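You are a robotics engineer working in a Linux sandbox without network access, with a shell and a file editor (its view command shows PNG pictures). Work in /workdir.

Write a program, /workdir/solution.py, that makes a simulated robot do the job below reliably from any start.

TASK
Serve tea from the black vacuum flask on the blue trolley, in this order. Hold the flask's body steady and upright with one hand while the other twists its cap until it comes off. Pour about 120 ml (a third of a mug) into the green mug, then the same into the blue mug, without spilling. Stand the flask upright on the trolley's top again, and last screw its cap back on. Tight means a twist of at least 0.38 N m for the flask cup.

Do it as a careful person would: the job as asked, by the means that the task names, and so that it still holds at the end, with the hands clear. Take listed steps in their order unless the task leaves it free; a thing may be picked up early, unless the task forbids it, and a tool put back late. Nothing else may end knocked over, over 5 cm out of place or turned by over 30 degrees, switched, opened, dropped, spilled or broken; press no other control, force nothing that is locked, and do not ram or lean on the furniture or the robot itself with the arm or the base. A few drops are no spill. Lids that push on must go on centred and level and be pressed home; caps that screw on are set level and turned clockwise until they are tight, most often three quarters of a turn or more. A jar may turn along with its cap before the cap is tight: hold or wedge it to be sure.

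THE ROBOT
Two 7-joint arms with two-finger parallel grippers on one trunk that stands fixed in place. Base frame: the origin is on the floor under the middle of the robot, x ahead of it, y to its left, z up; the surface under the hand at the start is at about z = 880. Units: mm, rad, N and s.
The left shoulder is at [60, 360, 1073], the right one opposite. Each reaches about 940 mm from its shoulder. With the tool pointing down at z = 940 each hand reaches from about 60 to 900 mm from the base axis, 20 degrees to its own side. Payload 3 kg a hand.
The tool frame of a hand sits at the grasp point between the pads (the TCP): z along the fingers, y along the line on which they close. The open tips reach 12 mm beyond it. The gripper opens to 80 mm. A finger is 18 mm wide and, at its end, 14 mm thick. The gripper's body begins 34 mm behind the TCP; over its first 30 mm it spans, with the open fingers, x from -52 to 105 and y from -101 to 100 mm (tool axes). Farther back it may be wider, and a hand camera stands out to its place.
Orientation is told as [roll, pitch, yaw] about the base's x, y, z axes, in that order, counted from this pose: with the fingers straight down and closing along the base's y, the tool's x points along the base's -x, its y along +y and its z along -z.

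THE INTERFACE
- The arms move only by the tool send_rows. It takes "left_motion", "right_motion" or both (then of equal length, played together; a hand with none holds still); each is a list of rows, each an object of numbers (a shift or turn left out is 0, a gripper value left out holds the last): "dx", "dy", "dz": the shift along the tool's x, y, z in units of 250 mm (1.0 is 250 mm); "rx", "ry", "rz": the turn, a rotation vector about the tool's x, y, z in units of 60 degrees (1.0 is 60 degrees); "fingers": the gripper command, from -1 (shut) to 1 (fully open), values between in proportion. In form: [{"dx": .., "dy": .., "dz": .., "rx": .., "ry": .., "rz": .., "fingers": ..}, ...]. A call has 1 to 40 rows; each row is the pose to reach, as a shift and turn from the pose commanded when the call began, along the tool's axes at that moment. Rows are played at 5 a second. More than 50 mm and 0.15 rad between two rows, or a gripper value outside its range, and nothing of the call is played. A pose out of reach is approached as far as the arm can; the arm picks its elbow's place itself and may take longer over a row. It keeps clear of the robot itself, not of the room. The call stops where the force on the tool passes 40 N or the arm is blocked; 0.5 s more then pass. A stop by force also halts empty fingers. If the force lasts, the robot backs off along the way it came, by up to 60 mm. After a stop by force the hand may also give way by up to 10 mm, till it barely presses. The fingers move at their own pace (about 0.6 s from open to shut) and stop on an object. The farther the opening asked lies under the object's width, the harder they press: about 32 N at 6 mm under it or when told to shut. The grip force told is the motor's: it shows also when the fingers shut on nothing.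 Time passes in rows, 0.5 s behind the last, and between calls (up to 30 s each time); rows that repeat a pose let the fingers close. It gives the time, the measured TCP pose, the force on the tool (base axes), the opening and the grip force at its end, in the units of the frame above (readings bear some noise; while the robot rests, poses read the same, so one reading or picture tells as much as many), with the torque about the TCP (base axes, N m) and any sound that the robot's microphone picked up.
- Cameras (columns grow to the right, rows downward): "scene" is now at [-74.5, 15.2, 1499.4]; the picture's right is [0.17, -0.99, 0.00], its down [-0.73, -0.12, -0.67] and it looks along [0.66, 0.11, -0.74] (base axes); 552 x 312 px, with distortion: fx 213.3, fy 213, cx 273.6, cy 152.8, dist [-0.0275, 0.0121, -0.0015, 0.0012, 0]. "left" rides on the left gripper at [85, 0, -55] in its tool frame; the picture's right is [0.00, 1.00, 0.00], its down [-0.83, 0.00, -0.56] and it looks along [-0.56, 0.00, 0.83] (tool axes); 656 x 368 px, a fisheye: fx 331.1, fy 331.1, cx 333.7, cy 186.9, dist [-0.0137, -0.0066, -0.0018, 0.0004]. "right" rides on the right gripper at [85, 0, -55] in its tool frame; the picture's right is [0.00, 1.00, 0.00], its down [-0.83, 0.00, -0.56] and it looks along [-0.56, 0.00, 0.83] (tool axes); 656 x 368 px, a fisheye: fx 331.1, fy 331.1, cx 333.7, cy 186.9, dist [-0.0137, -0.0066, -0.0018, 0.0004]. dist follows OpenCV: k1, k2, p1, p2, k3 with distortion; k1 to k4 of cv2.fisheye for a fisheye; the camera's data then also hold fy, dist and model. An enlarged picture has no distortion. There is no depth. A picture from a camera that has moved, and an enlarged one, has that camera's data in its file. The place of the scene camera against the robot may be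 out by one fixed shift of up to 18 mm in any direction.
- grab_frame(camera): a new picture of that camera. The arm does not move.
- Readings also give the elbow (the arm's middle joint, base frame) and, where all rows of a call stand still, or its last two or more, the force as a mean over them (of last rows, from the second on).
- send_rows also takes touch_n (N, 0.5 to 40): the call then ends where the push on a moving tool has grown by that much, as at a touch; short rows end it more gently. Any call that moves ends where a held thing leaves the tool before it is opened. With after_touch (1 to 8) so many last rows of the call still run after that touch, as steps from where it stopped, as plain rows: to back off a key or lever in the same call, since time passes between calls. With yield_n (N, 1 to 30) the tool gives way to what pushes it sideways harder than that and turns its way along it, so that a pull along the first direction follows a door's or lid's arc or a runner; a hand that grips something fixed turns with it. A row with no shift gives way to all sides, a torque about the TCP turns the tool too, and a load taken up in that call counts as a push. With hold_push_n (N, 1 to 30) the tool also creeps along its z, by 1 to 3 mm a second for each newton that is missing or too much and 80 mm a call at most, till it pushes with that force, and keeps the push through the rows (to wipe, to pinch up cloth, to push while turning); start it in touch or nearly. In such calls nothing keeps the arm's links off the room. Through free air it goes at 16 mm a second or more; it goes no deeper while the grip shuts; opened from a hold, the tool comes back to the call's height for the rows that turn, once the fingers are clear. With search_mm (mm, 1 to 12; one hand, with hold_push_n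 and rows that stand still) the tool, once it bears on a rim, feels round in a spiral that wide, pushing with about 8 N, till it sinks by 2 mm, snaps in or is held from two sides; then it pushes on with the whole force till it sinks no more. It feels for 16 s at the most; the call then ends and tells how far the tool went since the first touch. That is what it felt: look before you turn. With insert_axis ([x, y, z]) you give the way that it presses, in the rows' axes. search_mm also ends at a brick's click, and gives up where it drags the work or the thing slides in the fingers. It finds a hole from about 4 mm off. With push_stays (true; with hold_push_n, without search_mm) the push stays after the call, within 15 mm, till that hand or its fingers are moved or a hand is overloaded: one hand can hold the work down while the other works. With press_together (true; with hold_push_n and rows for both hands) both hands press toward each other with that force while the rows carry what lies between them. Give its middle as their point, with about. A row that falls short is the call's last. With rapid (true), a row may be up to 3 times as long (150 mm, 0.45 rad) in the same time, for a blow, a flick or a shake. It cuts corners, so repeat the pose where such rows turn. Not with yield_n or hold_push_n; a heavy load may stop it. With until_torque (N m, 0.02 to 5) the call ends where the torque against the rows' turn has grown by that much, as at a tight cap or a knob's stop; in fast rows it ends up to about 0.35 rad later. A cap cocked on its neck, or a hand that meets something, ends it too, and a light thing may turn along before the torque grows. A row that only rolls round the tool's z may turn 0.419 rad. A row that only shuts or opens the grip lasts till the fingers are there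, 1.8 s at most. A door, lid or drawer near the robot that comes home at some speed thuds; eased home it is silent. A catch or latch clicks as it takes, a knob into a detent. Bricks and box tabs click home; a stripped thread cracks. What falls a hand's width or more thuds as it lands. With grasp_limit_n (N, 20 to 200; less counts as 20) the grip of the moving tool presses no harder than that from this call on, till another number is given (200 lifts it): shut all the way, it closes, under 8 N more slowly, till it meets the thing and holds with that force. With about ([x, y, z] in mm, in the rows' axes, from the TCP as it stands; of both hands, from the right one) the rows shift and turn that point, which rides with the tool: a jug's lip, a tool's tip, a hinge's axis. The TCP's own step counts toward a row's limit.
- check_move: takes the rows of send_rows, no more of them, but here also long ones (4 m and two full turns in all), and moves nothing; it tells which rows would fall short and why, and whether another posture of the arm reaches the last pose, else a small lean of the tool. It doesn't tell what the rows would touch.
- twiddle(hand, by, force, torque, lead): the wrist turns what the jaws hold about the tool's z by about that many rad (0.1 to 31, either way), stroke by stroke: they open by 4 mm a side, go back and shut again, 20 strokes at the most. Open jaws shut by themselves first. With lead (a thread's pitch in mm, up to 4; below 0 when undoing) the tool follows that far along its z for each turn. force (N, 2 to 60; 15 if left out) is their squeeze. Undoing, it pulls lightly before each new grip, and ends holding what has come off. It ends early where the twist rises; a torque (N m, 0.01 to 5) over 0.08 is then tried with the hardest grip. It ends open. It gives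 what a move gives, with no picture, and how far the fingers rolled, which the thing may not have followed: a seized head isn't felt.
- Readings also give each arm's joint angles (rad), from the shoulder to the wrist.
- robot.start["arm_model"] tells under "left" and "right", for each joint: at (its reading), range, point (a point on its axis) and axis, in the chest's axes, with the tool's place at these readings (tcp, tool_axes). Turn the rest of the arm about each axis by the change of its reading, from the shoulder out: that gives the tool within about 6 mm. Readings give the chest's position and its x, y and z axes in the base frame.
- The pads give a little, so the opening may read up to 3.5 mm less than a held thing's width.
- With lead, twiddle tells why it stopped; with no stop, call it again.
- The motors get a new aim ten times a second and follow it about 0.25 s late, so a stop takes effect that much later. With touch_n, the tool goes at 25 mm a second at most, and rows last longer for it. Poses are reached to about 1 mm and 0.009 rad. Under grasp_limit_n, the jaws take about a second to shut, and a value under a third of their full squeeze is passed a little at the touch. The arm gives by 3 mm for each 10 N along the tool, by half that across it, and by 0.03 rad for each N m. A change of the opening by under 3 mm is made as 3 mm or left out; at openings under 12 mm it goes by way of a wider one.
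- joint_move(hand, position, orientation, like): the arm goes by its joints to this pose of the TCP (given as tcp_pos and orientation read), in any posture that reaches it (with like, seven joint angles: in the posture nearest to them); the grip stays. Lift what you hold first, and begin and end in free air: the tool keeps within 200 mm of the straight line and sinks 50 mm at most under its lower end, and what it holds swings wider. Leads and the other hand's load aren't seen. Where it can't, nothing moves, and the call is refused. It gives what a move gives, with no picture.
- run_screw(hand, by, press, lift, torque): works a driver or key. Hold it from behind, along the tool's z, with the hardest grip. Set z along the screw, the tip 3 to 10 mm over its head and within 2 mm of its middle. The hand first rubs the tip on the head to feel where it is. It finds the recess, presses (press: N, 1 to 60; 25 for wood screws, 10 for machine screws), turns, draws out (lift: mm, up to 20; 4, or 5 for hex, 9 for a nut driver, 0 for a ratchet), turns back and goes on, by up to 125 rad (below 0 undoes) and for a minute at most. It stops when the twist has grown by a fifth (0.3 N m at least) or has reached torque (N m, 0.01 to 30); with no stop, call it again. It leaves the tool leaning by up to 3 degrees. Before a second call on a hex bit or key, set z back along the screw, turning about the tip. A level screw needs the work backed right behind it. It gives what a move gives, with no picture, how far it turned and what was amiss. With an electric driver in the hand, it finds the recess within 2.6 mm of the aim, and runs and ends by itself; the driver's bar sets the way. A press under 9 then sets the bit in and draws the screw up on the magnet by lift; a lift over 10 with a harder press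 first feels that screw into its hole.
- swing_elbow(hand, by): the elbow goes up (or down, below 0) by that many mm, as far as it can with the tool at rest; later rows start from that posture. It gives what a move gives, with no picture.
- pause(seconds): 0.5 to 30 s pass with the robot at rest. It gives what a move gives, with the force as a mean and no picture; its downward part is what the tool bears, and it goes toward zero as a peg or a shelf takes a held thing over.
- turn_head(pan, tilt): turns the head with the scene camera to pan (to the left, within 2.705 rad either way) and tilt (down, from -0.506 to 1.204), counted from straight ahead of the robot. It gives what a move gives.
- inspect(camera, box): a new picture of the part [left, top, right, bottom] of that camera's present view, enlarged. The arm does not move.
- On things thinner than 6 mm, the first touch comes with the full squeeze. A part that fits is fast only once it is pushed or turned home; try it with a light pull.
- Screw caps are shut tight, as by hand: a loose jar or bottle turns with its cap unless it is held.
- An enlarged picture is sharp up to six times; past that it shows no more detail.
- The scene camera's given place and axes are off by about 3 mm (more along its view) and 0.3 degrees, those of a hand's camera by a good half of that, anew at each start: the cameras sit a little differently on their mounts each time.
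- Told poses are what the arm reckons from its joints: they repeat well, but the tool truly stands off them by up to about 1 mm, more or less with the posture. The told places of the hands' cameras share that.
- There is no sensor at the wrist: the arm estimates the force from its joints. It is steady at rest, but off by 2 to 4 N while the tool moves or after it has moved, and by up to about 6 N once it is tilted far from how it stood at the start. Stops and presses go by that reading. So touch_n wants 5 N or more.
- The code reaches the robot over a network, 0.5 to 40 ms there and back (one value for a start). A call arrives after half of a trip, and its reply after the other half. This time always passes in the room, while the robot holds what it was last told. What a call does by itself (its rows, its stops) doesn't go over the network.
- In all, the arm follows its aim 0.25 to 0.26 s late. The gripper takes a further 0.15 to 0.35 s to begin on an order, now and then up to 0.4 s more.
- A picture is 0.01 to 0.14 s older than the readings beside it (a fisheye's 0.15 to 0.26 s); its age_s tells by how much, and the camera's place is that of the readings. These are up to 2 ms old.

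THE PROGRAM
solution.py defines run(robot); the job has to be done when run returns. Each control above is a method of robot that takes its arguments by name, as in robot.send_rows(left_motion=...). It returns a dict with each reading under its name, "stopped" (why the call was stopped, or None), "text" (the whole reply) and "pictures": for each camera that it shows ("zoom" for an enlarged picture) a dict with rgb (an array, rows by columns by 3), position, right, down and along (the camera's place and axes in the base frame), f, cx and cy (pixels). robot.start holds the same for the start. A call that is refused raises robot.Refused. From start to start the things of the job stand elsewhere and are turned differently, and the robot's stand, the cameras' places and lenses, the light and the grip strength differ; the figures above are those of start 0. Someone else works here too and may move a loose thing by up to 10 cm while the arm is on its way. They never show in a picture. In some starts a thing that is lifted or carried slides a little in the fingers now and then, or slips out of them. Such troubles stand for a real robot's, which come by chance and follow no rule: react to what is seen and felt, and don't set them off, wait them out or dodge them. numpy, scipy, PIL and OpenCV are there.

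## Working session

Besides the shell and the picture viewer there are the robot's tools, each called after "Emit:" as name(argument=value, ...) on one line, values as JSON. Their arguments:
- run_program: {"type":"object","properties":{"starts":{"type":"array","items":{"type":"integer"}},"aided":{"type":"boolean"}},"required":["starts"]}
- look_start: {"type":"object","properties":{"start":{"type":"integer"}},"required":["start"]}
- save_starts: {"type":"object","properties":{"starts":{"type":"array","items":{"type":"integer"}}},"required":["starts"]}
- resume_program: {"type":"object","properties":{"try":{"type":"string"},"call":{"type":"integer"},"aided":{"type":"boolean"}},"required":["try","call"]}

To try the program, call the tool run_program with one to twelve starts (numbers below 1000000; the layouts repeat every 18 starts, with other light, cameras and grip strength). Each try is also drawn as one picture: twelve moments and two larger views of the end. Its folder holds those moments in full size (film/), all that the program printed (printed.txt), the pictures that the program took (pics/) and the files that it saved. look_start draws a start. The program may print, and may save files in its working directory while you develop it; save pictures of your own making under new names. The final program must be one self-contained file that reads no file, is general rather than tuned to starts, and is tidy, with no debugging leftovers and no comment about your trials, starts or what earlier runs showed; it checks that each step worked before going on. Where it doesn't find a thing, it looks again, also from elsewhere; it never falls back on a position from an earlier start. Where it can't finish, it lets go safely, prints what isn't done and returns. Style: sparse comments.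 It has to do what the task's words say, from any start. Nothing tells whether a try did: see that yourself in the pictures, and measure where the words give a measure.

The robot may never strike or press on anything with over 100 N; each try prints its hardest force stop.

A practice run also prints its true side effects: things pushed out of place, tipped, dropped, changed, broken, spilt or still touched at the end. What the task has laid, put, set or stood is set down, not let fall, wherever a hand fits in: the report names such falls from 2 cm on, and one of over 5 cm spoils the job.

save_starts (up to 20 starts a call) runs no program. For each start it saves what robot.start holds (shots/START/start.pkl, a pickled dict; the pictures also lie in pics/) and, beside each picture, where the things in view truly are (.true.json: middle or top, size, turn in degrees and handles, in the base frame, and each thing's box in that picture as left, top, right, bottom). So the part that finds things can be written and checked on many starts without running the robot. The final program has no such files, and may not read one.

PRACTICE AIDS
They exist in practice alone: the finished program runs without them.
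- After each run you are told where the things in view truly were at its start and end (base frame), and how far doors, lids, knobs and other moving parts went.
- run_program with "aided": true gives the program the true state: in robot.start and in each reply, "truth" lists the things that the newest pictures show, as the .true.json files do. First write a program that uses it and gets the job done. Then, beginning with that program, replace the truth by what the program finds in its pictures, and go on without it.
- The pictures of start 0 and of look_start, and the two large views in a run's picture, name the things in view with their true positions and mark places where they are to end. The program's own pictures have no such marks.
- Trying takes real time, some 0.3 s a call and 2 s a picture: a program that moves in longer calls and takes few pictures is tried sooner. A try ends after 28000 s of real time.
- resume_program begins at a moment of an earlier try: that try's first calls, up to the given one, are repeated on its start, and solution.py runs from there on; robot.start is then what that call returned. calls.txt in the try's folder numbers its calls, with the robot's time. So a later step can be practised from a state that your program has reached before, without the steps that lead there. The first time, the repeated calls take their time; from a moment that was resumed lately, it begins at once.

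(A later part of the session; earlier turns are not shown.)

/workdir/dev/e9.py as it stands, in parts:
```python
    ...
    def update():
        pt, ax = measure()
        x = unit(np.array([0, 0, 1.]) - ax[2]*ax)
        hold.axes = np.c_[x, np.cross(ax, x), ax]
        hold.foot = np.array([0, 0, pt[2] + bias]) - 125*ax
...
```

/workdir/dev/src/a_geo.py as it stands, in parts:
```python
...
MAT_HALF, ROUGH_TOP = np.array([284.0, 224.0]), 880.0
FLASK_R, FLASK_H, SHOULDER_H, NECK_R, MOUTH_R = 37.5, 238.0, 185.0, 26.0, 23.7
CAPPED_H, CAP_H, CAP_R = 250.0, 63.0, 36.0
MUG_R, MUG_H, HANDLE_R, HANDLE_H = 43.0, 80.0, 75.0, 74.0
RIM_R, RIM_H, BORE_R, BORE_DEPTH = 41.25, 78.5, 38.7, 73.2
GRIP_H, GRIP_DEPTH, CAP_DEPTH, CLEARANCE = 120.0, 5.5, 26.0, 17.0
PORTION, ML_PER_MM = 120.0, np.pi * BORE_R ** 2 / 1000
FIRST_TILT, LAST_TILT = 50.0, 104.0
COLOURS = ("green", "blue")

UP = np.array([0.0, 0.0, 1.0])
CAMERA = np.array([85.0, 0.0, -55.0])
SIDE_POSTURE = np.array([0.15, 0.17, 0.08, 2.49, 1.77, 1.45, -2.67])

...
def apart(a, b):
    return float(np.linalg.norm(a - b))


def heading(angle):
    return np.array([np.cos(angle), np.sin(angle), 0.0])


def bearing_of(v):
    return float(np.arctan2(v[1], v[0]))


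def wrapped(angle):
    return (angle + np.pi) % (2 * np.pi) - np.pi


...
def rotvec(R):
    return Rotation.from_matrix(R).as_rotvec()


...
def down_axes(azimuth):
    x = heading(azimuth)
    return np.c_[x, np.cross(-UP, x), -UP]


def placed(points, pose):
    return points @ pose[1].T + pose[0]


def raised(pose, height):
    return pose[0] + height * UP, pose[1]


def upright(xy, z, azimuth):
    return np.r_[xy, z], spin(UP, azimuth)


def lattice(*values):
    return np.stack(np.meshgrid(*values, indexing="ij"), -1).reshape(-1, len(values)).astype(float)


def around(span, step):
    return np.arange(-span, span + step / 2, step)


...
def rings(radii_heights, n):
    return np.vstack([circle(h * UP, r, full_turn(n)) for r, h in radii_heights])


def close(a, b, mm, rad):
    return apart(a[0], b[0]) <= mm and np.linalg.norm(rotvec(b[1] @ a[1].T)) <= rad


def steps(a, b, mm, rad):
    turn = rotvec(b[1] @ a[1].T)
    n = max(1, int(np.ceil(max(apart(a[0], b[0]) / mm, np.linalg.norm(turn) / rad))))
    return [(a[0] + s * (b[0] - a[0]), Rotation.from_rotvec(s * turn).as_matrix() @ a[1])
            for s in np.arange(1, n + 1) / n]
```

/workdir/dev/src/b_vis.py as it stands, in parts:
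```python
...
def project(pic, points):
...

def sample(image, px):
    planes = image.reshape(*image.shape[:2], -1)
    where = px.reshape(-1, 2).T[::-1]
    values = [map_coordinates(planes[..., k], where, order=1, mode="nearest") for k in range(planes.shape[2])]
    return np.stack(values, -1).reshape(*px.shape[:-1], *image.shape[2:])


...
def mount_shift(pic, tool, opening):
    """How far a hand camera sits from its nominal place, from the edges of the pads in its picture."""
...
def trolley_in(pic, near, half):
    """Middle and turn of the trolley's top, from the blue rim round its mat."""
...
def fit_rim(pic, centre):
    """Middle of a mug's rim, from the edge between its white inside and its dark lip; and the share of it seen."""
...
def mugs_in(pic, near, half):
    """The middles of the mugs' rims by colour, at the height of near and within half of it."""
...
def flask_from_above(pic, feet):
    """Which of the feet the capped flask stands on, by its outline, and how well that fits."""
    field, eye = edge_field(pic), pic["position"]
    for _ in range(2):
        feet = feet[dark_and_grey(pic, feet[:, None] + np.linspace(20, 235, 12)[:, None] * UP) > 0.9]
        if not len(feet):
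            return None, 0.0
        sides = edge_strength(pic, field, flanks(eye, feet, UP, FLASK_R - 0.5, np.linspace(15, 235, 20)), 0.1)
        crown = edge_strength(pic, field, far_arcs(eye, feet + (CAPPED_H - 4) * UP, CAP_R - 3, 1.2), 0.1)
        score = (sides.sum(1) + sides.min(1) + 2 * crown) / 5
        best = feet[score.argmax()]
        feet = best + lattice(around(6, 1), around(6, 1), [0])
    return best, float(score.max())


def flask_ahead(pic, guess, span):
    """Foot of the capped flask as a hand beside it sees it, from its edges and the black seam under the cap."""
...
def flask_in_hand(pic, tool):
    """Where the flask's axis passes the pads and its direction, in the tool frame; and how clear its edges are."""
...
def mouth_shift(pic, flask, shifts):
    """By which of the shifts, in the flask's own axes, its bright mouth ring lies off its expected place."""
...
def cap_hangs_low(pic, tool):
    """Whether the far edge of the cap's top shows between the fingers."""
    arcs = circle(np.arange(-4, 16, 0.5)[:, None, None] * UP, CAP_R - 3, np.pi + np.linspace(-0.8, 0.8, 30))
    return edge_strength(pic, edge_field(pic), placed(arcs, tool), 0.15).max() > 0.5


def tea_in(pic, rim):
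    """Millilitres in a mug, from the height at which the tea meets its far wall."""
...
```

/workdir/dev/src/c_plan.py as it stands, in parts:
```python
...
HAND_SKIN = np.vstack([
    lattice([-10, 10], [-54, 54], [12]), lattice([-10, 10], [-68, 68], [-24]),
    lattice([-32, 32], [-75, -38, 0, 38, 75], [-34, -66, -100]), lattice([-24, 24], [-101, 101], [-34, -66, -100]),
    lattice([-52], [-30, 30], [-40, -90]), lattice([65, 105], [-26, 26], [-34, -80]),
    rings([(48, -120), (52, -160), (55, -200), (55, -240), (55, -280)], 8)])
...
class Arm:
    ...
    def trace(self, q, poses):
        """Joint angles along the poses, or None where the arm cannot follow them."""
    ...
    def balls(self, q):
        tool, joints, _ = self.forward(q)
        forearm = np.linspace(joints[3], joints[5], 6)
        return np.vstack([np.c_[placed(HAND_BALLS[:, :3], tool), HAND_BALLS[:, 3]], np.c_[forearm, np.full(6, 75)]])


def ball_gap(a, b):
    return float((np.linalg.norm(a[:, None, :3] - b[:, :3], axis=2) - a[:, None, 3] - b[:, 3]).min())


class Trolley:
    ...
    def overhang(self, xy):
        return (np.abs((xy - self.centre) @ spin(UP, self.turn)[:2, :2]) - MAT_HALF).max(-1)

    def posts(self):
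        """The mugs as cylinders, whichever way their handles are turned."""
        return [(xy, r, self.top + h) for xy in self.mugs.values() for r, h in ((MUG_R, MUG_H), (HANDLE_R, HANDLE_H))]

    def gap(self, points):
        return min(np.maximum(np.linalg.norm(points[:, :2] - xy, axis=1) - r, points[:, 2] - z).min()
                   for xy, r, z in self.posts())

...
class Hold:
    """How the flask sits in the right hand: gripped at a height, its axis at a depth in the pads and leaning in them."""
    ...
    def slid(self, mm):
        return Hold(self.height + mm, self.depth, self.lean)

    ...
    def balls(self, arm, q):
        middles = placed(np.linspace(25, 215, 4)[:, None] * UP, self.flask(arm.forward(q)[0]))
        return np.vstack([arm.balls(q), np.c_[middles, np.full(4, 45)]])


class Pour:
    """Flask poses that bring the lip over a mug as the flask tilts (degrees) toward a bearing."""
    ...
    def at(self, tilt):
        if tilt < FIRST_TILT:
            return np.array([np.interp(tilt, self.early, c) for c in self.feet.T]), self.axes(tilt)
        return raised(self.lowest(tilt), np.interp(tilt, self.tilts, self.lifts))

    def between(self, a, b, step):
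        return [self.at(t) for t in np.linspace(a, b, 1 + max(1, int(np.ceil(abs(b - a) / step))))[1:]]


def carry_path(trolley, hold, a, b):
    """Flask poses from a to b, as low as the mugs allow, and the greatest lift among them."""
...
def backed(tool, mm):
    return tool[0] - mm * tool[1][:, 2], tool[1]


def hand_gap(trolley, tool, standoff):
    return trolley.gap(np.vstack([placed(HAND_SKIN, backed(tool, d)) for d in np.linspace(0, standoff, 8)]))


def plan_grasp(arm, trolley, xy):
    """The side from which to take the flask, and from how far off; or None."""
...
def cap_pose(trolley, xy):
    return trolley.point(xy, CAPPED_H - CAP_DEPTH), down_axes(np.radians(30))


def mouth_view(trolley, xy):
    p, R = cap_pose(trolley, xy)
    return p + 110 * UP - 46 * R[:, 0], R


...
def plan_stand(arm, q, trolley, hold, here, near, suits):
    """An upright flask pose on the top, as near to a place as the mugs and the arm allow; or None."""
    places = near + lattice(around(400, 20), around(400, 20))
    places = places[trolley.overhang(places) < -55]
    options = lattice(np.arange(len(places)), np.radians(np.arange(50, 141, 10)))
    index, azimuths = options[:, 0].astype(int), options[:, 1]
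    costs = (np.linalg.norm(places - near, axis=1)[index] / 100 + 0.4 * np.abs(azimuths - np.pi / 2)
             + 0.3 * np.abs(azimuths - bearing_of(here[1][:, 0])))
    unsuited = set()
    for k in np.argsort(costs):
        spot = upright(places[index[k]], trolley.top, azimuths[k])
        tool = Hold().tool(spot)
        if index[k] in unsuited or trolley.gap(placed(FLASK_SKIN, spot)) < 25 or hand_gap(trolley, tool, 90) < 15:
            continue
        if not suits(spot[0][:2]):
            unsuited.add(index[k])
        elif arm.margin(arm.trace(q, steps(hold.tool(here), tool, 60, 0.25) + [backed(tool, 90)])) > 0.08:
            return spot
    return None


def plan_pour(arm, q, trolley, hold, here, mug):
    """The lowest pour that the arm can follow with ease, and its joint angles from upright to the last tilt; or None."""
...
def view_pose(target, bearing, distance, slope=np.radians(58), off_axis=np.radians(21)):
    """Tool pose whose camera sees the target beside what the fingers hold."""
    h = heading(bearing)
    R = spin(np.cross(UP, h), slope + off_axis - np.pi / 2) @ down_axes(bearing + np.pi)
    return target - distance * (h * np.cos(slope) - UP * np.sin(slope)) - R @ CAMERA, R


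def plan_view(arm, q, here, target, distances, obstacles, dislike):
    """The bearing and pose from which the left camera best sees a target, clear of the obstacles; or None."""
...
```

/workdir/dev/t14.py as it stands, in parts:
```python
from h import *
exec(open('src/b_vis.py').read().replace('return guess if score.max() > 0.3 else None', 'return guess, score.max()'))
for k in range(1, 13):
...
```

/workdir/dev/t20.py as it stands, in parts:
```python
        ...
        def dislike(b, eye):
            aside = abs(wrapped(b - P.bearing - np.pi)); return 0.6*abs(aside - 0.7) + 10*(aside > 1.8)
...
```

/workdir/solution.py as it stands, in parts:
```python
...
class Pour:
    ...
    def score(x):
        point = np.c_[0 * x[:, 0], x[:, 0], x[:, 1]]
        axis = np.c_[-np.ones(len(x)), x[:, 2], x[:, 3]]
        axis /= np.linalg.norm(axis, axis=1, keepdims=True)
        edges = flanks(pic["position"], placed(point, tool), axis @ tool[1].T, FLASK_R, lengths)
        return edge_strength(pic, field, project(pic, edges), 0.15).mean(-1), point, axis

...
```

```bash
cd /workdir/dev; python3 - <<'E'
s = open('src/a_geo.py').read().replace('41.25, 78.5, 38.7, 73.2', '41.25, 79.2, 38.7, 73.2')
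s = s.replace('''UP = np.array([0.0, 0.0, 1.0])
''', '''UP = np.array([0.0, 0.0, 1.0])
HOME_AXES = np.diag([-1.0, 1.0, -1.0])
''').replace('''-2.67])
''', '''-2.67])
WRIST_CLOCKWISE, WRIST_MIDDLE, WRIST_ANTICLOCKWISE = -2.8, -1.2, 1.3
''')
open('src/a_geo.py', 'w').write(s)
s = open('src/b_vis.py').read()
s = s.replace('''def sample(image, px):''', '''def box_round(pic, point, half):
    middle, r = project(pic, point), half * pic["f"] / apart(point, pic["position"])
    size = pic["rgb"].shape[1::-1]
    return [int(v) for v in np.clip([middle - r, middle + r], 0, size).ravel()]


def sample(image, px):''')
s = s.replace('''    """Which of the feet the capped flask stands on, by its outline, and how well that fits."""''', '''    """Which of the feet the capped flask stands on, by its outline; or None."""''')
s = s.replace('''            return None, 0.0
''', '''            return None
''').replace('''    return best, float(score.max())''', '''    return best if score.max() > 0.55 else None''')
open('src/b_vis.py', 'w').write(s)
s = open('src/c_plan.py').read()
s = s.replace('''    def posts(self):''', '''    def places(self, near, step, inset):
        """Places on the top, nearest first."""
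        places = near + lattice(around(800, step), around(800, step))
        places = places[self.overhang(places) < -inset]
        return places[np.argsort(np.linalg.norm(places - near, axis=1))]

    def posts(self):''').replace('''    places = near + lattice(around(400, 20), around(400, 20))
    places = places[trolley.overhang(places) < -55]
''', '''    places = trolley.places(near, 20, 55)
''')
open('src/c_plan.py', 'w').write(s)
E
cat > src/d_job.py <<'E'


# The robot

class Unfinished(Exception):
    pass


def as_row(base, pose):
    shift, turn = base[1].T @ (pose[0] - base[0]) / 250, rotvec(base[1].T @ pose[1]) / np.radians(60)
    return dict(zip(("dx", "dy", "dz", "rx", "ry", "rz"), map(float, (*shift, *turn))))


class Body:
    def __init__(self, robot):
        self.robot, self.now, self.mounts = robot, robot.start, {}
        self.arms = {hand: Arm(robot.start, hand) for hand in ("left", "right")}
        for hand in self.arms:
            self.calibrated(hand, robot.start["pictures"][hand])

    def call(self, name, **args):
        reply = getattr(self.robot, name)(**args)
        if "left_tcp_pos" in reply:
            self.now = reply
        return reply

    def read(self, hand, key):
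        return np.array(self.now[f"{hand}_{key}"], float)

    def joints(self, hand):
        return self.read(hand, "joint angles")

    def pose(self, hand):
        turn = Rotation.from_euler("xyz", self.read(hand, "orientation"))
        return self.read(hand, "tcp_pos"), turn.as_matrix() @ HOME_AXES

    def holds(self, hand):
        return 60 < self.read(hand, "opening") < 77

    def calibrated(self, camera, picture):
        pic = {**picture, **{k: np.array(picture[k], float) for k in ("position", "right", "down", "along")}}
        if camera in self.arms:
            tool, opening = self.pose(camera), self.read(camera, "opening")
            if self.mounts.get(camera) is None and opening > 78:
                self.mounts[camera] = mount_shift({**pic, "position": placed(CAMERA, tool)}, tool, opening)
            if self.mounts.get(camera) is not None:
                pic["position"] = placed(CAMERA + self.mounts[camera], tool)
        return pic

    def look(self, camera):
        self.call("pause", seconds=0.5)
        return self.calibrated(camera, self.call("grab_frame", camera=camera)["pictures"][camera])

    def zoom(self, camera, box):
        return self.calibrated(camera, self.call("inspect", camera=camera, box=box)["pictures"]["zoom"])

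    def send(self, hand, rows, **args):
        return self.call("send_rows", **{f"{hand}_motion": rows}, **args)["stopped"]

    def play(self, hand, poses, **args):
        """Moves through the poses; returns why it was stopped, or None."""
        poses = steps(self.pose(hand), poses[0], 45, 0.13) + poses[1:]
        for k in range(0, len(poses), 40):
            base = self.pose(hand)
            stopped = self.send(hand, [as_row(base, p) for p in poses[k:k + 40]], **args)
            if stopped:
                return stopped
        return None

    def go(self, hand, pose, mm=40.0, rad=0.12, within=4.0):
        for _ in range(3):
            stopped = self.play(hand, steps(self.pose(hand), pose, mm, rad))
            if stopped or close(self.pose(hand), pose, within, within / 100 + 0.003):
                break
        if not close(self.pose(hand), pose, max(within, 4), max(within, 4) / 100):
            raise Unfinished(f"the {hand} hand was held up ({stopped or 'out of reach'})")

    def feel(self, hand, pose, newtons):
        """Moves slowly to the pose; True where it touches something on the way."""
        return bool(self.play(hand, steps(self.pose(hand), pose, 4, 0.04), touch_n=newtons))

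    def grip(self, hand, shut):
        self.send(hand, [{"fingers": -1 if shut else 1}] * 2)

    def roll(self, wrist, step=0.38, rise=0.0, **args):
        """Turns the left hand about its own axis until its last joint reads the given angle."""
        turn = (self.joints("left")[6] - wrist) / np.radians(60)
        n = int(np.clip(np.ceil(abs(turn) * np.radians(60) / step), 1, 40))
        return self.send("left", [{"rz": turn * k / n, "dz": -rise / 250 * k / n} for k in range(1, n + 1)], **args)


# The job

class TeaService(Body):
    def __init__(self, robot):
        super().__init__(robot)
        self.trolley = self.lookout = self.home = None
        self.hold, self.last_tilt = Hold(), FIRST_TILT
        self.flask_lifted = self.cap_lifted = False

    def flask(self):
        return self.hold.flask(self.pose("right"))

    def cap_in_reach(self, xy):
        return cap_in_reach(self.arms["left"], self.joints("left"), self.trolley, xy)

    def park_left(self):
        self.go("left", self.lookout, within=20)

    def aim_left(self, target, distances, obstacles, dislike, tried):
        """Takes the left camera to a view of the target from a side not tried yet."""
        def cost(bearing, eye):
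            return dislike(bearing, eye) + 3 * sum(abs(bearing - b) < 0.5 for b in tried)
        view = plan_view(self.arms["left"], self.joints("left"), self.pose("left"), target, distances, obstacles, cost)
        if view:
            tried.append(view[0])
            self.play("left", steps(self.pose("left"), view[1], 40, 0.12))
        return view is not None

    def look_round(self, xy, tried):
        """A picture of a place on the top, past the right arm."""
        target, obstacles = self.trolley.point(xy, 60), self.hold.balls(self.arms["right"], self.joints("right"))

        def hidden(_, eye):
            return max(0.0, -ball_gap(np.c_[np.linspace(target, eye, 12), np.full(12, 45)], obstacles)) / 20
        self.aim_left(target, [450, 510], obstacles, hidden, tried)
        return self.look("left")

    # Finding things

    def find_trolley(self):
        for pan in (0.0, 0.5, -0.5):
            self.call("turn_head", pan=pan, tilt=0.72)
            found = trolley_in(self.look("scene"), 600 * heading(pan) + ROUGH_TOP * UP, 600)
            if found:
                break
        else:
            raise Unfinished("the trolley is not in sight")
        trolley = self.trolley = Trolley(*found)
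        self.lookout = view_pose(trolley.point(trolley.centre, 40), -np.pi / 2, 540, np.radians(62), np.radians(27))
        self.go("right", (trolley.point(trolley.centre - [80, 320], 450), self.pose("right")[1]), within=30)
        self.park_left()
        pic = self.look("left")
        trolley.centre, trolley.turn = trolley_in(pic, trolley.point(trolley.centre), 400) or found
        rims = [fit_rim(self.zoom("left", box_round(pic, rim, 65)), rim) for rim in self.note_mugs(pic).values()]
        heights = [rim[2] - RIM_H for rim, share in rims if share > 0.7]
        trolley.top = np.mean(heights or [trolley.top])

    def note_mugs(self, pic):
        seen = mugs_in(pic, self.trolley.point(self.trolley.centre, RIM_H), 310)
        seen = {colour: rim for colour, rim in seen.items() if self.trolley.overhang(rim[:2]) < 15}
        self.trolley.mugs.update({colour: rim[:2] for colour, rim in seen.items()})
        return seen

    def mugs_moved(self, before):
        return any(apart(self.trolley.mugs[colour], xy) > 10 for colour, xy in before.items())

    def find_mugs(self):
        """Looks for both mugs, from the lookout and then from elsewhere; returns those seen."""
        seen, tried = set(self.note_mugs(self.look("left"))), {colour: [] for colour in COLOURS}
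        for colour in COLOURS * 3:
            if colour not in seen:
                near = self.trolley.mugs.get(colour, self.trolley.centre)
                seen |= set(self.note_mugs(self.look_round(near, tried[colour])))
        if any(tried.values()):
            self.park_left()
        if len(self.trolley.mugs) < len(COLOURS):
            raise Unfinished("a mug is not in sight")
        return seen

    def find_flask(self, by_hand, tried):
        trolley = self.trolley
        if by_hand:
            pic = self.look_round(trolley.centre, tried)
            self.park_left()
        else:
            pic = self.zoom("scene", box_round(self.look("scene"), trolley.point(trolley.centre, 80), 380))
        places = trolley.places(trolley.centre, 4, -15)
        return flask_from_above(pic, np.c_[places, np.full(len(places), trolley.top)])

    # Taking, carrying and standing the flask

    def take_flask(self):
        foot, tried = None, []
        for attempt in range(8):
            if foot is None:
                foot = self.find_flask(attempt % 2, tried)
            if foot is not None:
                foot = self.reach_for_flask(foot)
            if self.holds("right"):
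                self.home = self.flask()[0][:2]
                return
        raise Unfinished("the flask was not found or could not be gripped")

    def reach_for_flask(self, foot):
        """Tries to grip the flask from the side; returns where it was last seen, or None."""
        trolley, arm, mugs = self.trolley, self.arms["right"], dict(self.trolley.mugs)
        plan = plan_grasp(arm, trolley, foot[:2])
        if plan is None:
            return None
        azimuth, standoff = plan
        tool = Hold().tool(upright(foot[:2], trolley.top, azimuth))
        room, entry = min(10, hand_gap(trolley, tool, standoff) - 5), backed(tool, standoff)
        posture = arm.trace(SIDE_POSTURE, [entry, raised(entry, 150), raised(entry, 290)])
        self.call("joint_move", hand="right", position=list(raised(entry, 290)[0]), orientation=[0, -np.pi / 2, azimuth],
                  like=list(SIDE_POSTURE if posture is None else posture[-1]))
        self.go("right", raised(entry, 150), mm=30)
        self.note_mugs(self.look("left"))
        if not self.mugs_moved(mugs):
            self.go("right", entry, mm=25)
            for distance, leeway in ((75, 45), (9, 15)):
                expected, foot = foot, flask_ahead(self.look("right"), foot, 140)
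                if foot is None or apart(foot, expected) > leeway:
                    break
                tool = Hold().tool(upright(foot[:2], trolley.top, azimuth))
                if hand_gap(trolley, tool, standoff) < room:
                    break
                self.go("right", backed(tool, max(distance, 55)), mm=25, within=1.0)
            else:
                if not self.feel("right", backed(tool, 9), 9) and self.close_on_flask():
                    return foot
                self.grip("right", False)
                self.go("right", backed(tool, 55), mm=10)
            self.go("right", entry, mm=25)
        self.go("right", raised(entry, 290))
        return foot

    def close_on_flask(self):
        """Centres the open right hand on the standing flask and grips it."""
        pic, tool = self.look("right"), self.pose("right")
        point, axis, clear = flask_in_hand(pic, tool)
        if clear < 0.45:
            return False
        self.hold = Hold()
        standing = upright(placed(point - 48 * axis, tool)[:2], self.trolley.top, bearing_of(tool[1][:, 2]))
        self.go("right", self.hold.tool(standing), mm=5, rad=0.04, within=0.8)
        self.grip("right", True)
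        return self.holds("right")

    def check_hold(self):
        pic = self.look("right")
        if not self.holds("right"):
            raise Unfinished("the flask has left the hand")
        point, axis, clear = flask_in_hand(pic, self.pose("right"))
        if clear > 0.45:
            self.hold = Hold(self.hold.height, point[2], np.arcsin(axis[2]))

    def move_flask(self, poses):
        return self.play("right", [self.hold.tool(f) for f in poses])

    def carry(self, poses):
        """Moves the flask a little at a time. Where it slips, it is stood, gripped anew and False is returned."""
        self.flask_lifted = True
        loads = [-self.read("right", "wrist_force")[2]]
        for k in range(0, len(poses), 2):
            stopped = self.move_flask(poses[k:k + 2])
            loads.append(-self.read("right", "wrist_force")[2])
            if stopped or loads[-1] < max(loads[-4:]) - 6.5 or not self.holds("right"):
                self.hold = self.hold.slid(np.clip(self.flask()[0][2] - self.trolley.top, 0, CLEARANCE))
                self.stand_nearby()
                return False
        if not close(self.flask(), poses[-1], 12, 0.08):
            raise Unfinished("the right arm could not follow its path")
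        return True

    def way_to_stand(self, near, suits):
        self.check_hold()
        spot = plan_stand(self.arms["right"], self.joints("right"), self.trolley, self.hold, self.flask(), near, suits)
        if spot is None:
            raise Unfinished("there is no free place for the flask")
        return spot, carry_path(self.trolley, self.hold, self.flask(), raised(spot, CLEARANCE))[0]

    def put_down(self, spot):
        """Lowers the flask until the top bears it, lets it settle and grips it again."""
        self.check_hold()
        self.go("right", self.hold.tool(raised(spot, CLEARANCE)), mm=6, rad=0.04, within=1.5)
        p, R = self.pose("right")
        lowest, before = (self.trolley.point(p[:2], GRIP_H - 7), R), np.inf
        while before - self.pose("right")[0][2] > 3:
            before = self.pose("right")[0][2]
            if not self.feel("right", lowest, 6) and before == p[2]:
                raise Unfinished("the flask did not meet the top")
        self.flask_lifted = False
        self.grip("right", False)
        if not self.close_on_flask():
            raise Unfinished("the flask could not be gripped again")

    def stand_nearby(self):
        spot, way = self.way_to_stand(self.flask()[0][:2], lambda _: True)
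        self.move_flask(way)
        self.put_down(spot)

    def stand_flask(self):
        """Stands the flask near its old place, where the left hand can work the cap."""
        for _ in range(6):
            self.find_mugs()
            mugs = dict(self.trolley.mugs)
            spot, way = self.way_to_stand(self.home, self.cap_in_reach)
            if self.carry(way):
                self.note_mugs(self.look("left"))
                if not self.mugs_moved(mugs):
                    return self.put_down(spot)
        raise Unfinished("the flask could not be carried to a free place")

    # The cap

    def over_cap(self, seat, height):
        """The left hand's pose at a height over the cap's seat, turned as it is now."""
        return seat[0] + height * UP, down_axes(bearing_of(self.pose("left")[1][:, 0]))

    def grip_cap(self, seat, height):
        self.go("left", self.over_cap(seat, height), mm=3, within=1.0)
        self.grip("left", True)
        if not self.holds("left"):
            raise Unfinished("the cap is not between the fingers")

    def cap_is_held(self):
        return self.holds("left") and not cap_hangs_low(self.look("left"), self.pose("left"))

    def open_flask(self):
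        self.find_trolley()
        self.find_mugs()
        self.take_flask()
        if not self.cap_in_reach(self.home):
            self.stand_flask()
        seat = cap_pose(self.trolley, self.flask()[0][:2])
        self.go("left", raised(seat, 80))
        self.go("left", raised(seat, 48), within=1.0)
        if self.feel("left", seat, 10):
            raise Unfinished("the fingers do not pass the cap")
        self.twist_off(seat)
        self.roll(WRIST_MIDDLE)
        self.park_left()

    def twist_off(self, seat):
        """Unscrews the cap, starting with open fingers round it, and lifts it clear of the neck."""
        for stroke in range(8):
            self.roll(WRIST_CLOCKWISE)
            self.grip_cap(seat, 3 if stroke else 0)
            self.roll(WRIST_CLOCKWISE + 0.3, step=0.05)
            self.roll(WRIST_ANTICLOCKWISE, step=0.3, rise=2.4)
            before = self.pose("left")[0][2]
            self.send("left", [{"dz": -2.5 / 250}, {"dz": -5 / 250}])
            if self.pose("left")[0][2] - before > 3:
                self.cap_lifted = True
                self.play("left", steps(self.pose("left"), self.over_cap(seat, 76), 8, 0.05))
                if self.cap_is_held():
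                    return
                if self.holds("left"):
                    self.feel("left", self.over_cap(seat, 0), 6)
                self.cap_lifted = False
                self.grip("left", False)
                if self.feel("left", self.over_cap(seat, 4), 10):
                    raise Unfinished("the cap has slipped and lies askew")
            else:
                self.send("left", [{"dz": 5 / 250}])
                self.grip("left", False)
        raise Unfinished("the cap does not come off")

    def seat_cap(self):
        """Lowers the held cap over the neck; returns its seat, or None where it does not go down."""
        xy = self.flask()[0][:2]
        self.go("left", mouth_view(self.trolley, xy))
        pic = self.zoom("left", box_round(self.look("left"), self.trolley.point(xy, FLASK_H), 50))
        shift = mouth_shift(pic, upright(xy, self.trolley.top, 0), lattice(around(14, 0.4), around(14, 0.4), [0]))
        seat = cap_pose(self.trolley, xy if shift is None else xy + shift[:2])
        self.go("left", raised(seat, 80), mm=20)
        self.roll(WRIST_ANTICLOCKWISE)
        self.go("left", self.over_cap(seat, 74), within=0.8)
        touched = self.feel("left", self.over_cap(seat, -8), 6)
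        if touched and self.pose("left")[0][2] < seat[0][2] + 22:
            return seat
        self.go("left", self.over_cap(seat, 85), mm=10)
        self.roll(WRIST_MIDDLE)
        return None

    def twist(self):
        return (self.read("left", "wrist_torque")[2] - self.read("right", "wrist_torque")[2]) / 2

    def twist_on(self, seat):
        """Turns the seated cap clockwise until it is tight; False where it binds too early to be on its thread."""
        turned, slack = 0.0, self.twist()
        for _ in range(5):
            before = self.joints("left")[6]
            bound = self.roll(WRIST_CLOCKWISE, step=0.105, hold_push_n=5, until_torque=0.3)
            turned += before - self.joints("left")[6]
            if bound and turned < np.pi:
                return False
            if bound:
                hardest = 0.0
                for _ in range(12):
                    self.send("left", [{"rz": 0.06}] * 2)
                    hardest = max(hardest, self.twist() - slack)
                    if hardest > 0.58:
                        break
                if hardest > 0.46:
                    print(f"Cap: turned {np.degrees(turned):.0f} degrees, tightened with {hardest:.2f} N m")
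                    return True
            self.grip("left", False)
            self.roll(WRIST_ANTICLOCKWISE)
            slack = self.twist()
            self.grip_cap(seat, 1)
        raise Unfinished("the cap does not get tight")

    def close_flask(self):
        for _ in range(4):
            if not self.holds("left"):
                raise Unfinished("the cap has left the hand")
            seat = self.seat_cap()
            if seat is None:
                continue
            self.cap_lifted = False
            if self.twist_on(seat):
                return
            self.grip("left", False)
            self.twist_off(seat)
            self.roll(WRIST_MIDDLE)
        raise Unfinished("the cap does not go on level")

    # Pouring

    def fill(self, colour):
        arm, tried = self.arms["right"], []
        for _ in range(8):
            if colour not in self.find_mugs():
                raise Unfinished("the mug is not in sight")
            self.check_hold()
            mugs = dict(self.trolley.mugs)
            plan = plan_pour(arm, self.joints("right"), self.trolley, self.hold, self.flask(), mugs[colour])
            if plan is None:
                raise Unfinished("the mug is out of reach")
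            pour, path = plan
            if not self.carry(carry_path(self.trolley, self.hold, self.flask(), pour.at(0))[0]):
                continue
            self.note_mugs(self.look("left"))
            if self.mugs_moved(mugs) or not self.carry(pour.between(0, FIRST_TILT, 3.6)):
                continue

            def off_side(bearing, _):
                aside = abs(wrapped(bearing - pour.bearing - np.pi))
                return 0.6 * abs(aside - 0.7) + 2 * (aside > 1.8)
            obstacles, amount = np.vstack([self.hold.balls(arm, q) for q in path[6:]]), None
            if self.aim_left(self.trolley.point(mugs[colour], 60), [360, 420, 480], obstacles, off_side, tried):
                pic = self.look("left")
                if colour in self.note_mugs(pic) and not self.mugs_moved(mugs):
                    amount = self.pour_portion(pour, pic, self.trolley.mugs[colour])
            self.park_left()
            self.move_flask(pour.between(FIRST_TILT, 0, 3.2))
            if amount is not None:
                print(f"The {colour} mug: {amount:.0f} ml")
                if abs(amount - PORTION) > 25:
                    raise Unfinished("the amount is not right")
                return
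        raise Unfinished("the flask could not be brought over the mug")

    def aim_lip(self, pour, rim, box):
        """The pour set right for how the flask now sits in the hand and where its mouth is seen."""
        self.check_hold()
        shift = mouth_shift(self.zoom("left", box), self.flask(), lattice(around(3, 1), around(3, 1), around(30, 0.5)))
        if shift is not None and abs(shift[2]) > 3:
            self.hold = self.hold.slid(-shift[2])
        return Pour(self.trolley, self.hold, rim[:2], pour.bearing, pour.hand_side)

    def pour_portion(self, pour, pic, mug):
        """Pours from the first tilt and back to it; returns what is in the mug, or None where it was lost from view."""
        box = box_round(pic, self.trolley.point(mug, 75), 85)
        zoom = self.zoom("left", box)
        rim, share = fit_rim(zoom, self.trolley.point(mug, RIM_H))
        if share < 0.6:
            return None
        self.check_hold()
        pour = Pour(self.trolley, self.hold, rim[:2], pour.bearing, pour.hand_side)
        amount, tilt, aimed = tea_in(zoom, rim), FIRST_TILT, False
        for _ in range(3):
            if amount is None or amount > PORTION - 14 or self.last_tilt >= LAST_TILT:
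                break
            start = max(tilt, self.last_tilt - (4 if aimed else 8))
            self.move_flask(pour.between(tilt, start, 2.5))
            tilt, before, then, rate = start, amount, self.now["t"] - 1, 0.0
            while tilt < LAST_TILT:
                if tilt >= 70 and not aimed and rate < 3:
                    pour, aimed = self.aim_lip(pour, rim, box), True
                amount = self.tea_now(rim, box)
                if amount is None:
                    break
                amount = max(amount, before)
                rate = (amount - before) / max(0.3, self.now["t"] - then)
                before, then = amount, self.now["t"]
                if amount + 0.35 * rate > PORTION - 12:
                    break
                tilt += tilt_step(tilt, amount, rate)
                if self.move_flask([pour.at(tilt)]) or not self.holds("right"):
                    break
            self.last_tilt, tilt = tilt, max(FIRST_TILT, tilt - 12)
            self.move_flask(pour.between(self.last_tilt, tilt, 4))
            self.call("pause", seconds=1)
            amount = self.tea_now(rim, box)
        self.move_flask(pour.between(tilt, FIRST_TILT, 3))
        return amount

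    def tea_now(self, rim, box):
        pic = self.zoom("left", box)
        seen, share = fit_rim(pic, rim)
        return tea_in(pic, rim) if share > 0.35 and apart(seen[:2], rim[:2]) < 6 else None

    # The end

    def lay_cap_down(self):
        trolley, obstacles = self.trolley, self.hold.balls(self.arms["right"], self.joints("right"))
        for xy in trolley.places(trolley.centre + [-100, 100], 20, 45):
            pose = trolley.point(xy, CAP_H - CAP_DEPTH), down_axes(np.pi / 2)
            skin = placed(np.vstack([HAND_SKIN, rings([(CAP_R, CAP_H - CAP_DEPTH)], 12)]), pose)
            if trolley.gap(skin) > 15 and ball_gap(np.c_[skin, np.zeros(len(skin))], obstacles) > 40:
                self.go("left", raised(pose, 300))
                self.go("left", raised(pose, 50), mm=20)
                self.feel("left", raised(pose, -6), 6)
                return
        raise Unfinished("there is no free place for the cap")

    def clear_left(self):
        if self.cap_lifted and self.holds("left"):
            self.lay_cap_down()
        self.grip("left", False)
        p, R = self.pose("left")
        self.go("left", (np.r_[p[:2], max(p[2], ROUGH_TOP + 330)], R), mm=15, within=30)

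    def clear_right(self):
        if self.flask_lifted and self.holds("right"):
            self.stand_nearby()
        if self.holds("right"):
            foot = self.flask()[0]
            self.grip("right", False)
            self.go("right", backed(self.pose("right"), 85), mm=8)
            pic = self.look("right")
            self.go("right", raised(self.pose("right"), 150), mm=25, within=30)
            if not self.cap_lifted and flask_ahead(pic, foot, 40) is None:
                raise Unfinished("the flask is not seen standing with its cap on")


def tilt_step(tilt, amount, rate):
    """Degrees to tilt further: briskly until the tea runs, then to keep up a thin stream."""
    if amount == 0:
        return 4.0 if tilt < 66 else 2.0 if tilt < 74 else 1.0
    wanted = np.clip((PORTION - amount) / 4, 6, 14)
    return float(np.clip((wanted - rate) / 16 + wanted / 30, 0, 1))


def run(robot):
    job = TeaService(robot)
    left_undone = ["take the cap off", *(f"pour into the {colour} mug" for colour in COLOURS), "stand the flask",
                   "screw the cap on", "take the right hand away", "take the left hand away"]

    def done(step, action, *args):
        try:
            action(*args)
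        except (Unfinished, robot.Refused) as why:
            print(f"Could not {step}: {why}")
            return False
        left_undone.remove(step)
        return True

    if done("take the cap off", job.open_flask):
        all(done(f"pour into the {colour} mug", job.fill, colour) for colour in COLOURS)
        if done("stand the flask", job.stand_flask):
            done("screw the cap on", job.close_flask)
    done("take the left hand away", job.clear_left)
    done("take the right hand away", job.clear_right)
    print("Not done: " + "; ".join(left_undone) if left_undone else "Tea is served.")
E
cat > src/z_spy.py <<'E'


# ---- development wrapper
import pickle as _pickle, traceback as _tb
np.set_printoptions(precision=2, suppress=True, linewidth=200)
_out = open('dev.txt', 'w')
def _say(*a): print(*a, file=_out); _out.flush()
class Spy:
    def __init__(self, robot):
        self.r = robot; self.start = robot.start; self.Refused = robot.Refused
        self.n = 0; self.last = {}; self.rel = {}; self.log = []; self.t = 0
        self.note('start', robot.start, {})
    def __getattr__(self, name):
        def f(**a):
            r = getattr(self.r, name)(**a); self.n += 1
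            self.note(name, r, a)
            return r
        return f
    def note(self, name, r, a):
        if r.get('stopped'): _say(f'      #{self.n} {name} t={r.get("t")} STOP', r['stopped'][:120])
        for l in r['text'].split('\n'):
            if not l.startswith(('left','right','chest','head','t:','stopped','truth')) and l.strip() and name not in ('grab_frame', 'inspect', 'start'): _say(f'      #{self.n} TEXT', l[:200])
        if 'left_tcp_pos' not in r: return
        self.t = r['t']
        self.log.append({k: v for k, v in r.items() if k not in ('pictures', 'text', 'arm_model')} | {'n': self.n, 'call': name, 'args': a})
        T = r.get('truth') or []
        ms = [t for t in T if t['name'] == 'enamel mug']
        for t in T:
            if 'centre' not in t: continue
            key = t['name']
            if key == 'enamel mug':
                if len(ms) != 2: continue
                key += str(ms.index(t))
            c = np.array(t['centre'])
            hand = {'vacuum flask': 'right', 'flask cup': 'left'}.get(key)
            if hand and r[hand + '_gripper_force'] > 5 and 55 < r[hand + '_opening'] < 76:
                R = Rotation.from_euler('xyz', r[hand + '_orientation']).as_matrix() @ HOME_AXES; rel = R.T @ (c - r[hand + '_tcp_pos'])
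                if key not in self.rel or np.linalg.norm(rel - self.rel[key]) > 2.5:
                    _say(f'      #{self.n} t={r["t"]} HELD {key} {rel} tilt {t.get("tilt")} at {c} open {r[hand + "_opening"]} force {r[hand + "_gripper_force"]}'); self.rel[key] = rel
                self.last[key] = c
            else:
                self.rel.pop(key, None)
                if key not in self.last or np.linalg.norm(c - self.last[key]) > 4:
                    _say(f'      #{self.n} t={r["t"]} {"MOVED" if key in self.last else "AT"} {key} {self.last.get(key)} -> {c} yaw {t.get("yaw")} tilt {t.get("tilt")}; L {r["left_tcp_pos"]} R {r["right_tcp_pos"]}'); self.last[key] = c
_spy = [None]
def _fmt(v):
    if isinstance(v, (float, np.floating)): return f'{v:.2f}'
    if isinstance(v, (tuple, list)): return '(' + ', '.join(map(_fmt, v[:4])) + ')'
    if isinstance(v, dict): return '{' + ', '.join(f'{k}: {_fmt(x)}' for k, x in v.items()) + '}'
    if isinstance(v, Pour): return f'Pour{np.degrees([v.bearing, v.hand_side])}'
    if isinstance(v, np.ndarray) and v.ndim > 1: return '..'
    return str(v)
def _wrap(f, name, enter=False):
    def g(*a, **k):
        if enter: _say(f'#{_spy[0].n} t={_spy[0].t} > {name}')
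        try: r = f(*a, **k)
        except Exception as e:
            if enter: _say(f'#{_spy[0].n} ! {name} {e!r}')
            raise
        if not enter or r is not None: _say(f'   #{_spy[0].n} t={_spy[0].t} {name} = {_fmt(r)}')
        return r
    return g
for _n in ('mount_shift', 'trolley_in', 'mugs_in', 'flask_from_above', 'flask_ahead', 'flask_in_hand', 'mouth_shift', 'cap_hangs_low', 'plan_grasp', 'plan_stand', 'plan_pour', 'plan_view'):
    globals()[_n] = _wrap(globals()[_n], _n)
_ts = tilt_step
def tilt_step(tilt, amount, rate):
    s = _ts(tilt, amount, rate); _say(f'   #{_spy[0].n} t={_spy[0].t} tilt {tilt:.1f} ml {amount:.0f} rate {rate:.0f} step {s:.2f}'); return s
for _n in ('find_trolley', 'find_mugs', 'take_flask', 'reach_for_flask', 'close_on_flask', 'carry', 'put_down', 'stand_nearby', 'stand_flask', 'twist_off', 'seat_cap', 'twist_on', 'fill', 'aim_lip', 'pour_portion', 'clear_left', 'clear_right', 'lay_cap_down'):
    setattr(TeaService, _n, _wrap(getattr(TeaService, _n), _n, True))
_fm = TeaService.take_flask
def _take(self):
    _say('top', self.trolley.top); return _fm(self)
TeaService.take_flask = _take
_run = run
def run(robot):
    _spy[0] = spy = Spy(robot)
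    try: _run(spy)
    except Exception:
        _say(_tb.format_exc()); raise
    finally: _pickle.dump(spy.log, open('log.pkl', 'wb'))
E
cat > build.sh <<'E'
#!/bin/sh
cd /workdir/dev/src
if [ "$1" = dev ]; then cat a_*.py b_*.py c_*.py d_*.py z_*.py > ../../solution.py; else cat a_*.py b_*.py c_*.py d_*.py > ../../solution.py; fi
cd /workdir; python3 -m pyflakes solution.py 2>/dev/null; python3 -c "import ast; ast.parse(open('solution.py').read())"; wc -l solution.py; awk 'length > 120 {print FILENAME": "FNR" "length}' dev/src/[a-d]_*.py
E
chmod +x build.sh; ./build.sh dev
```

```text
1274 solution.py
dev/src/c_plan.py: 106 121
dev/src/c_plan.py: 227 121
dev/src/d_job.py: 205 121
```

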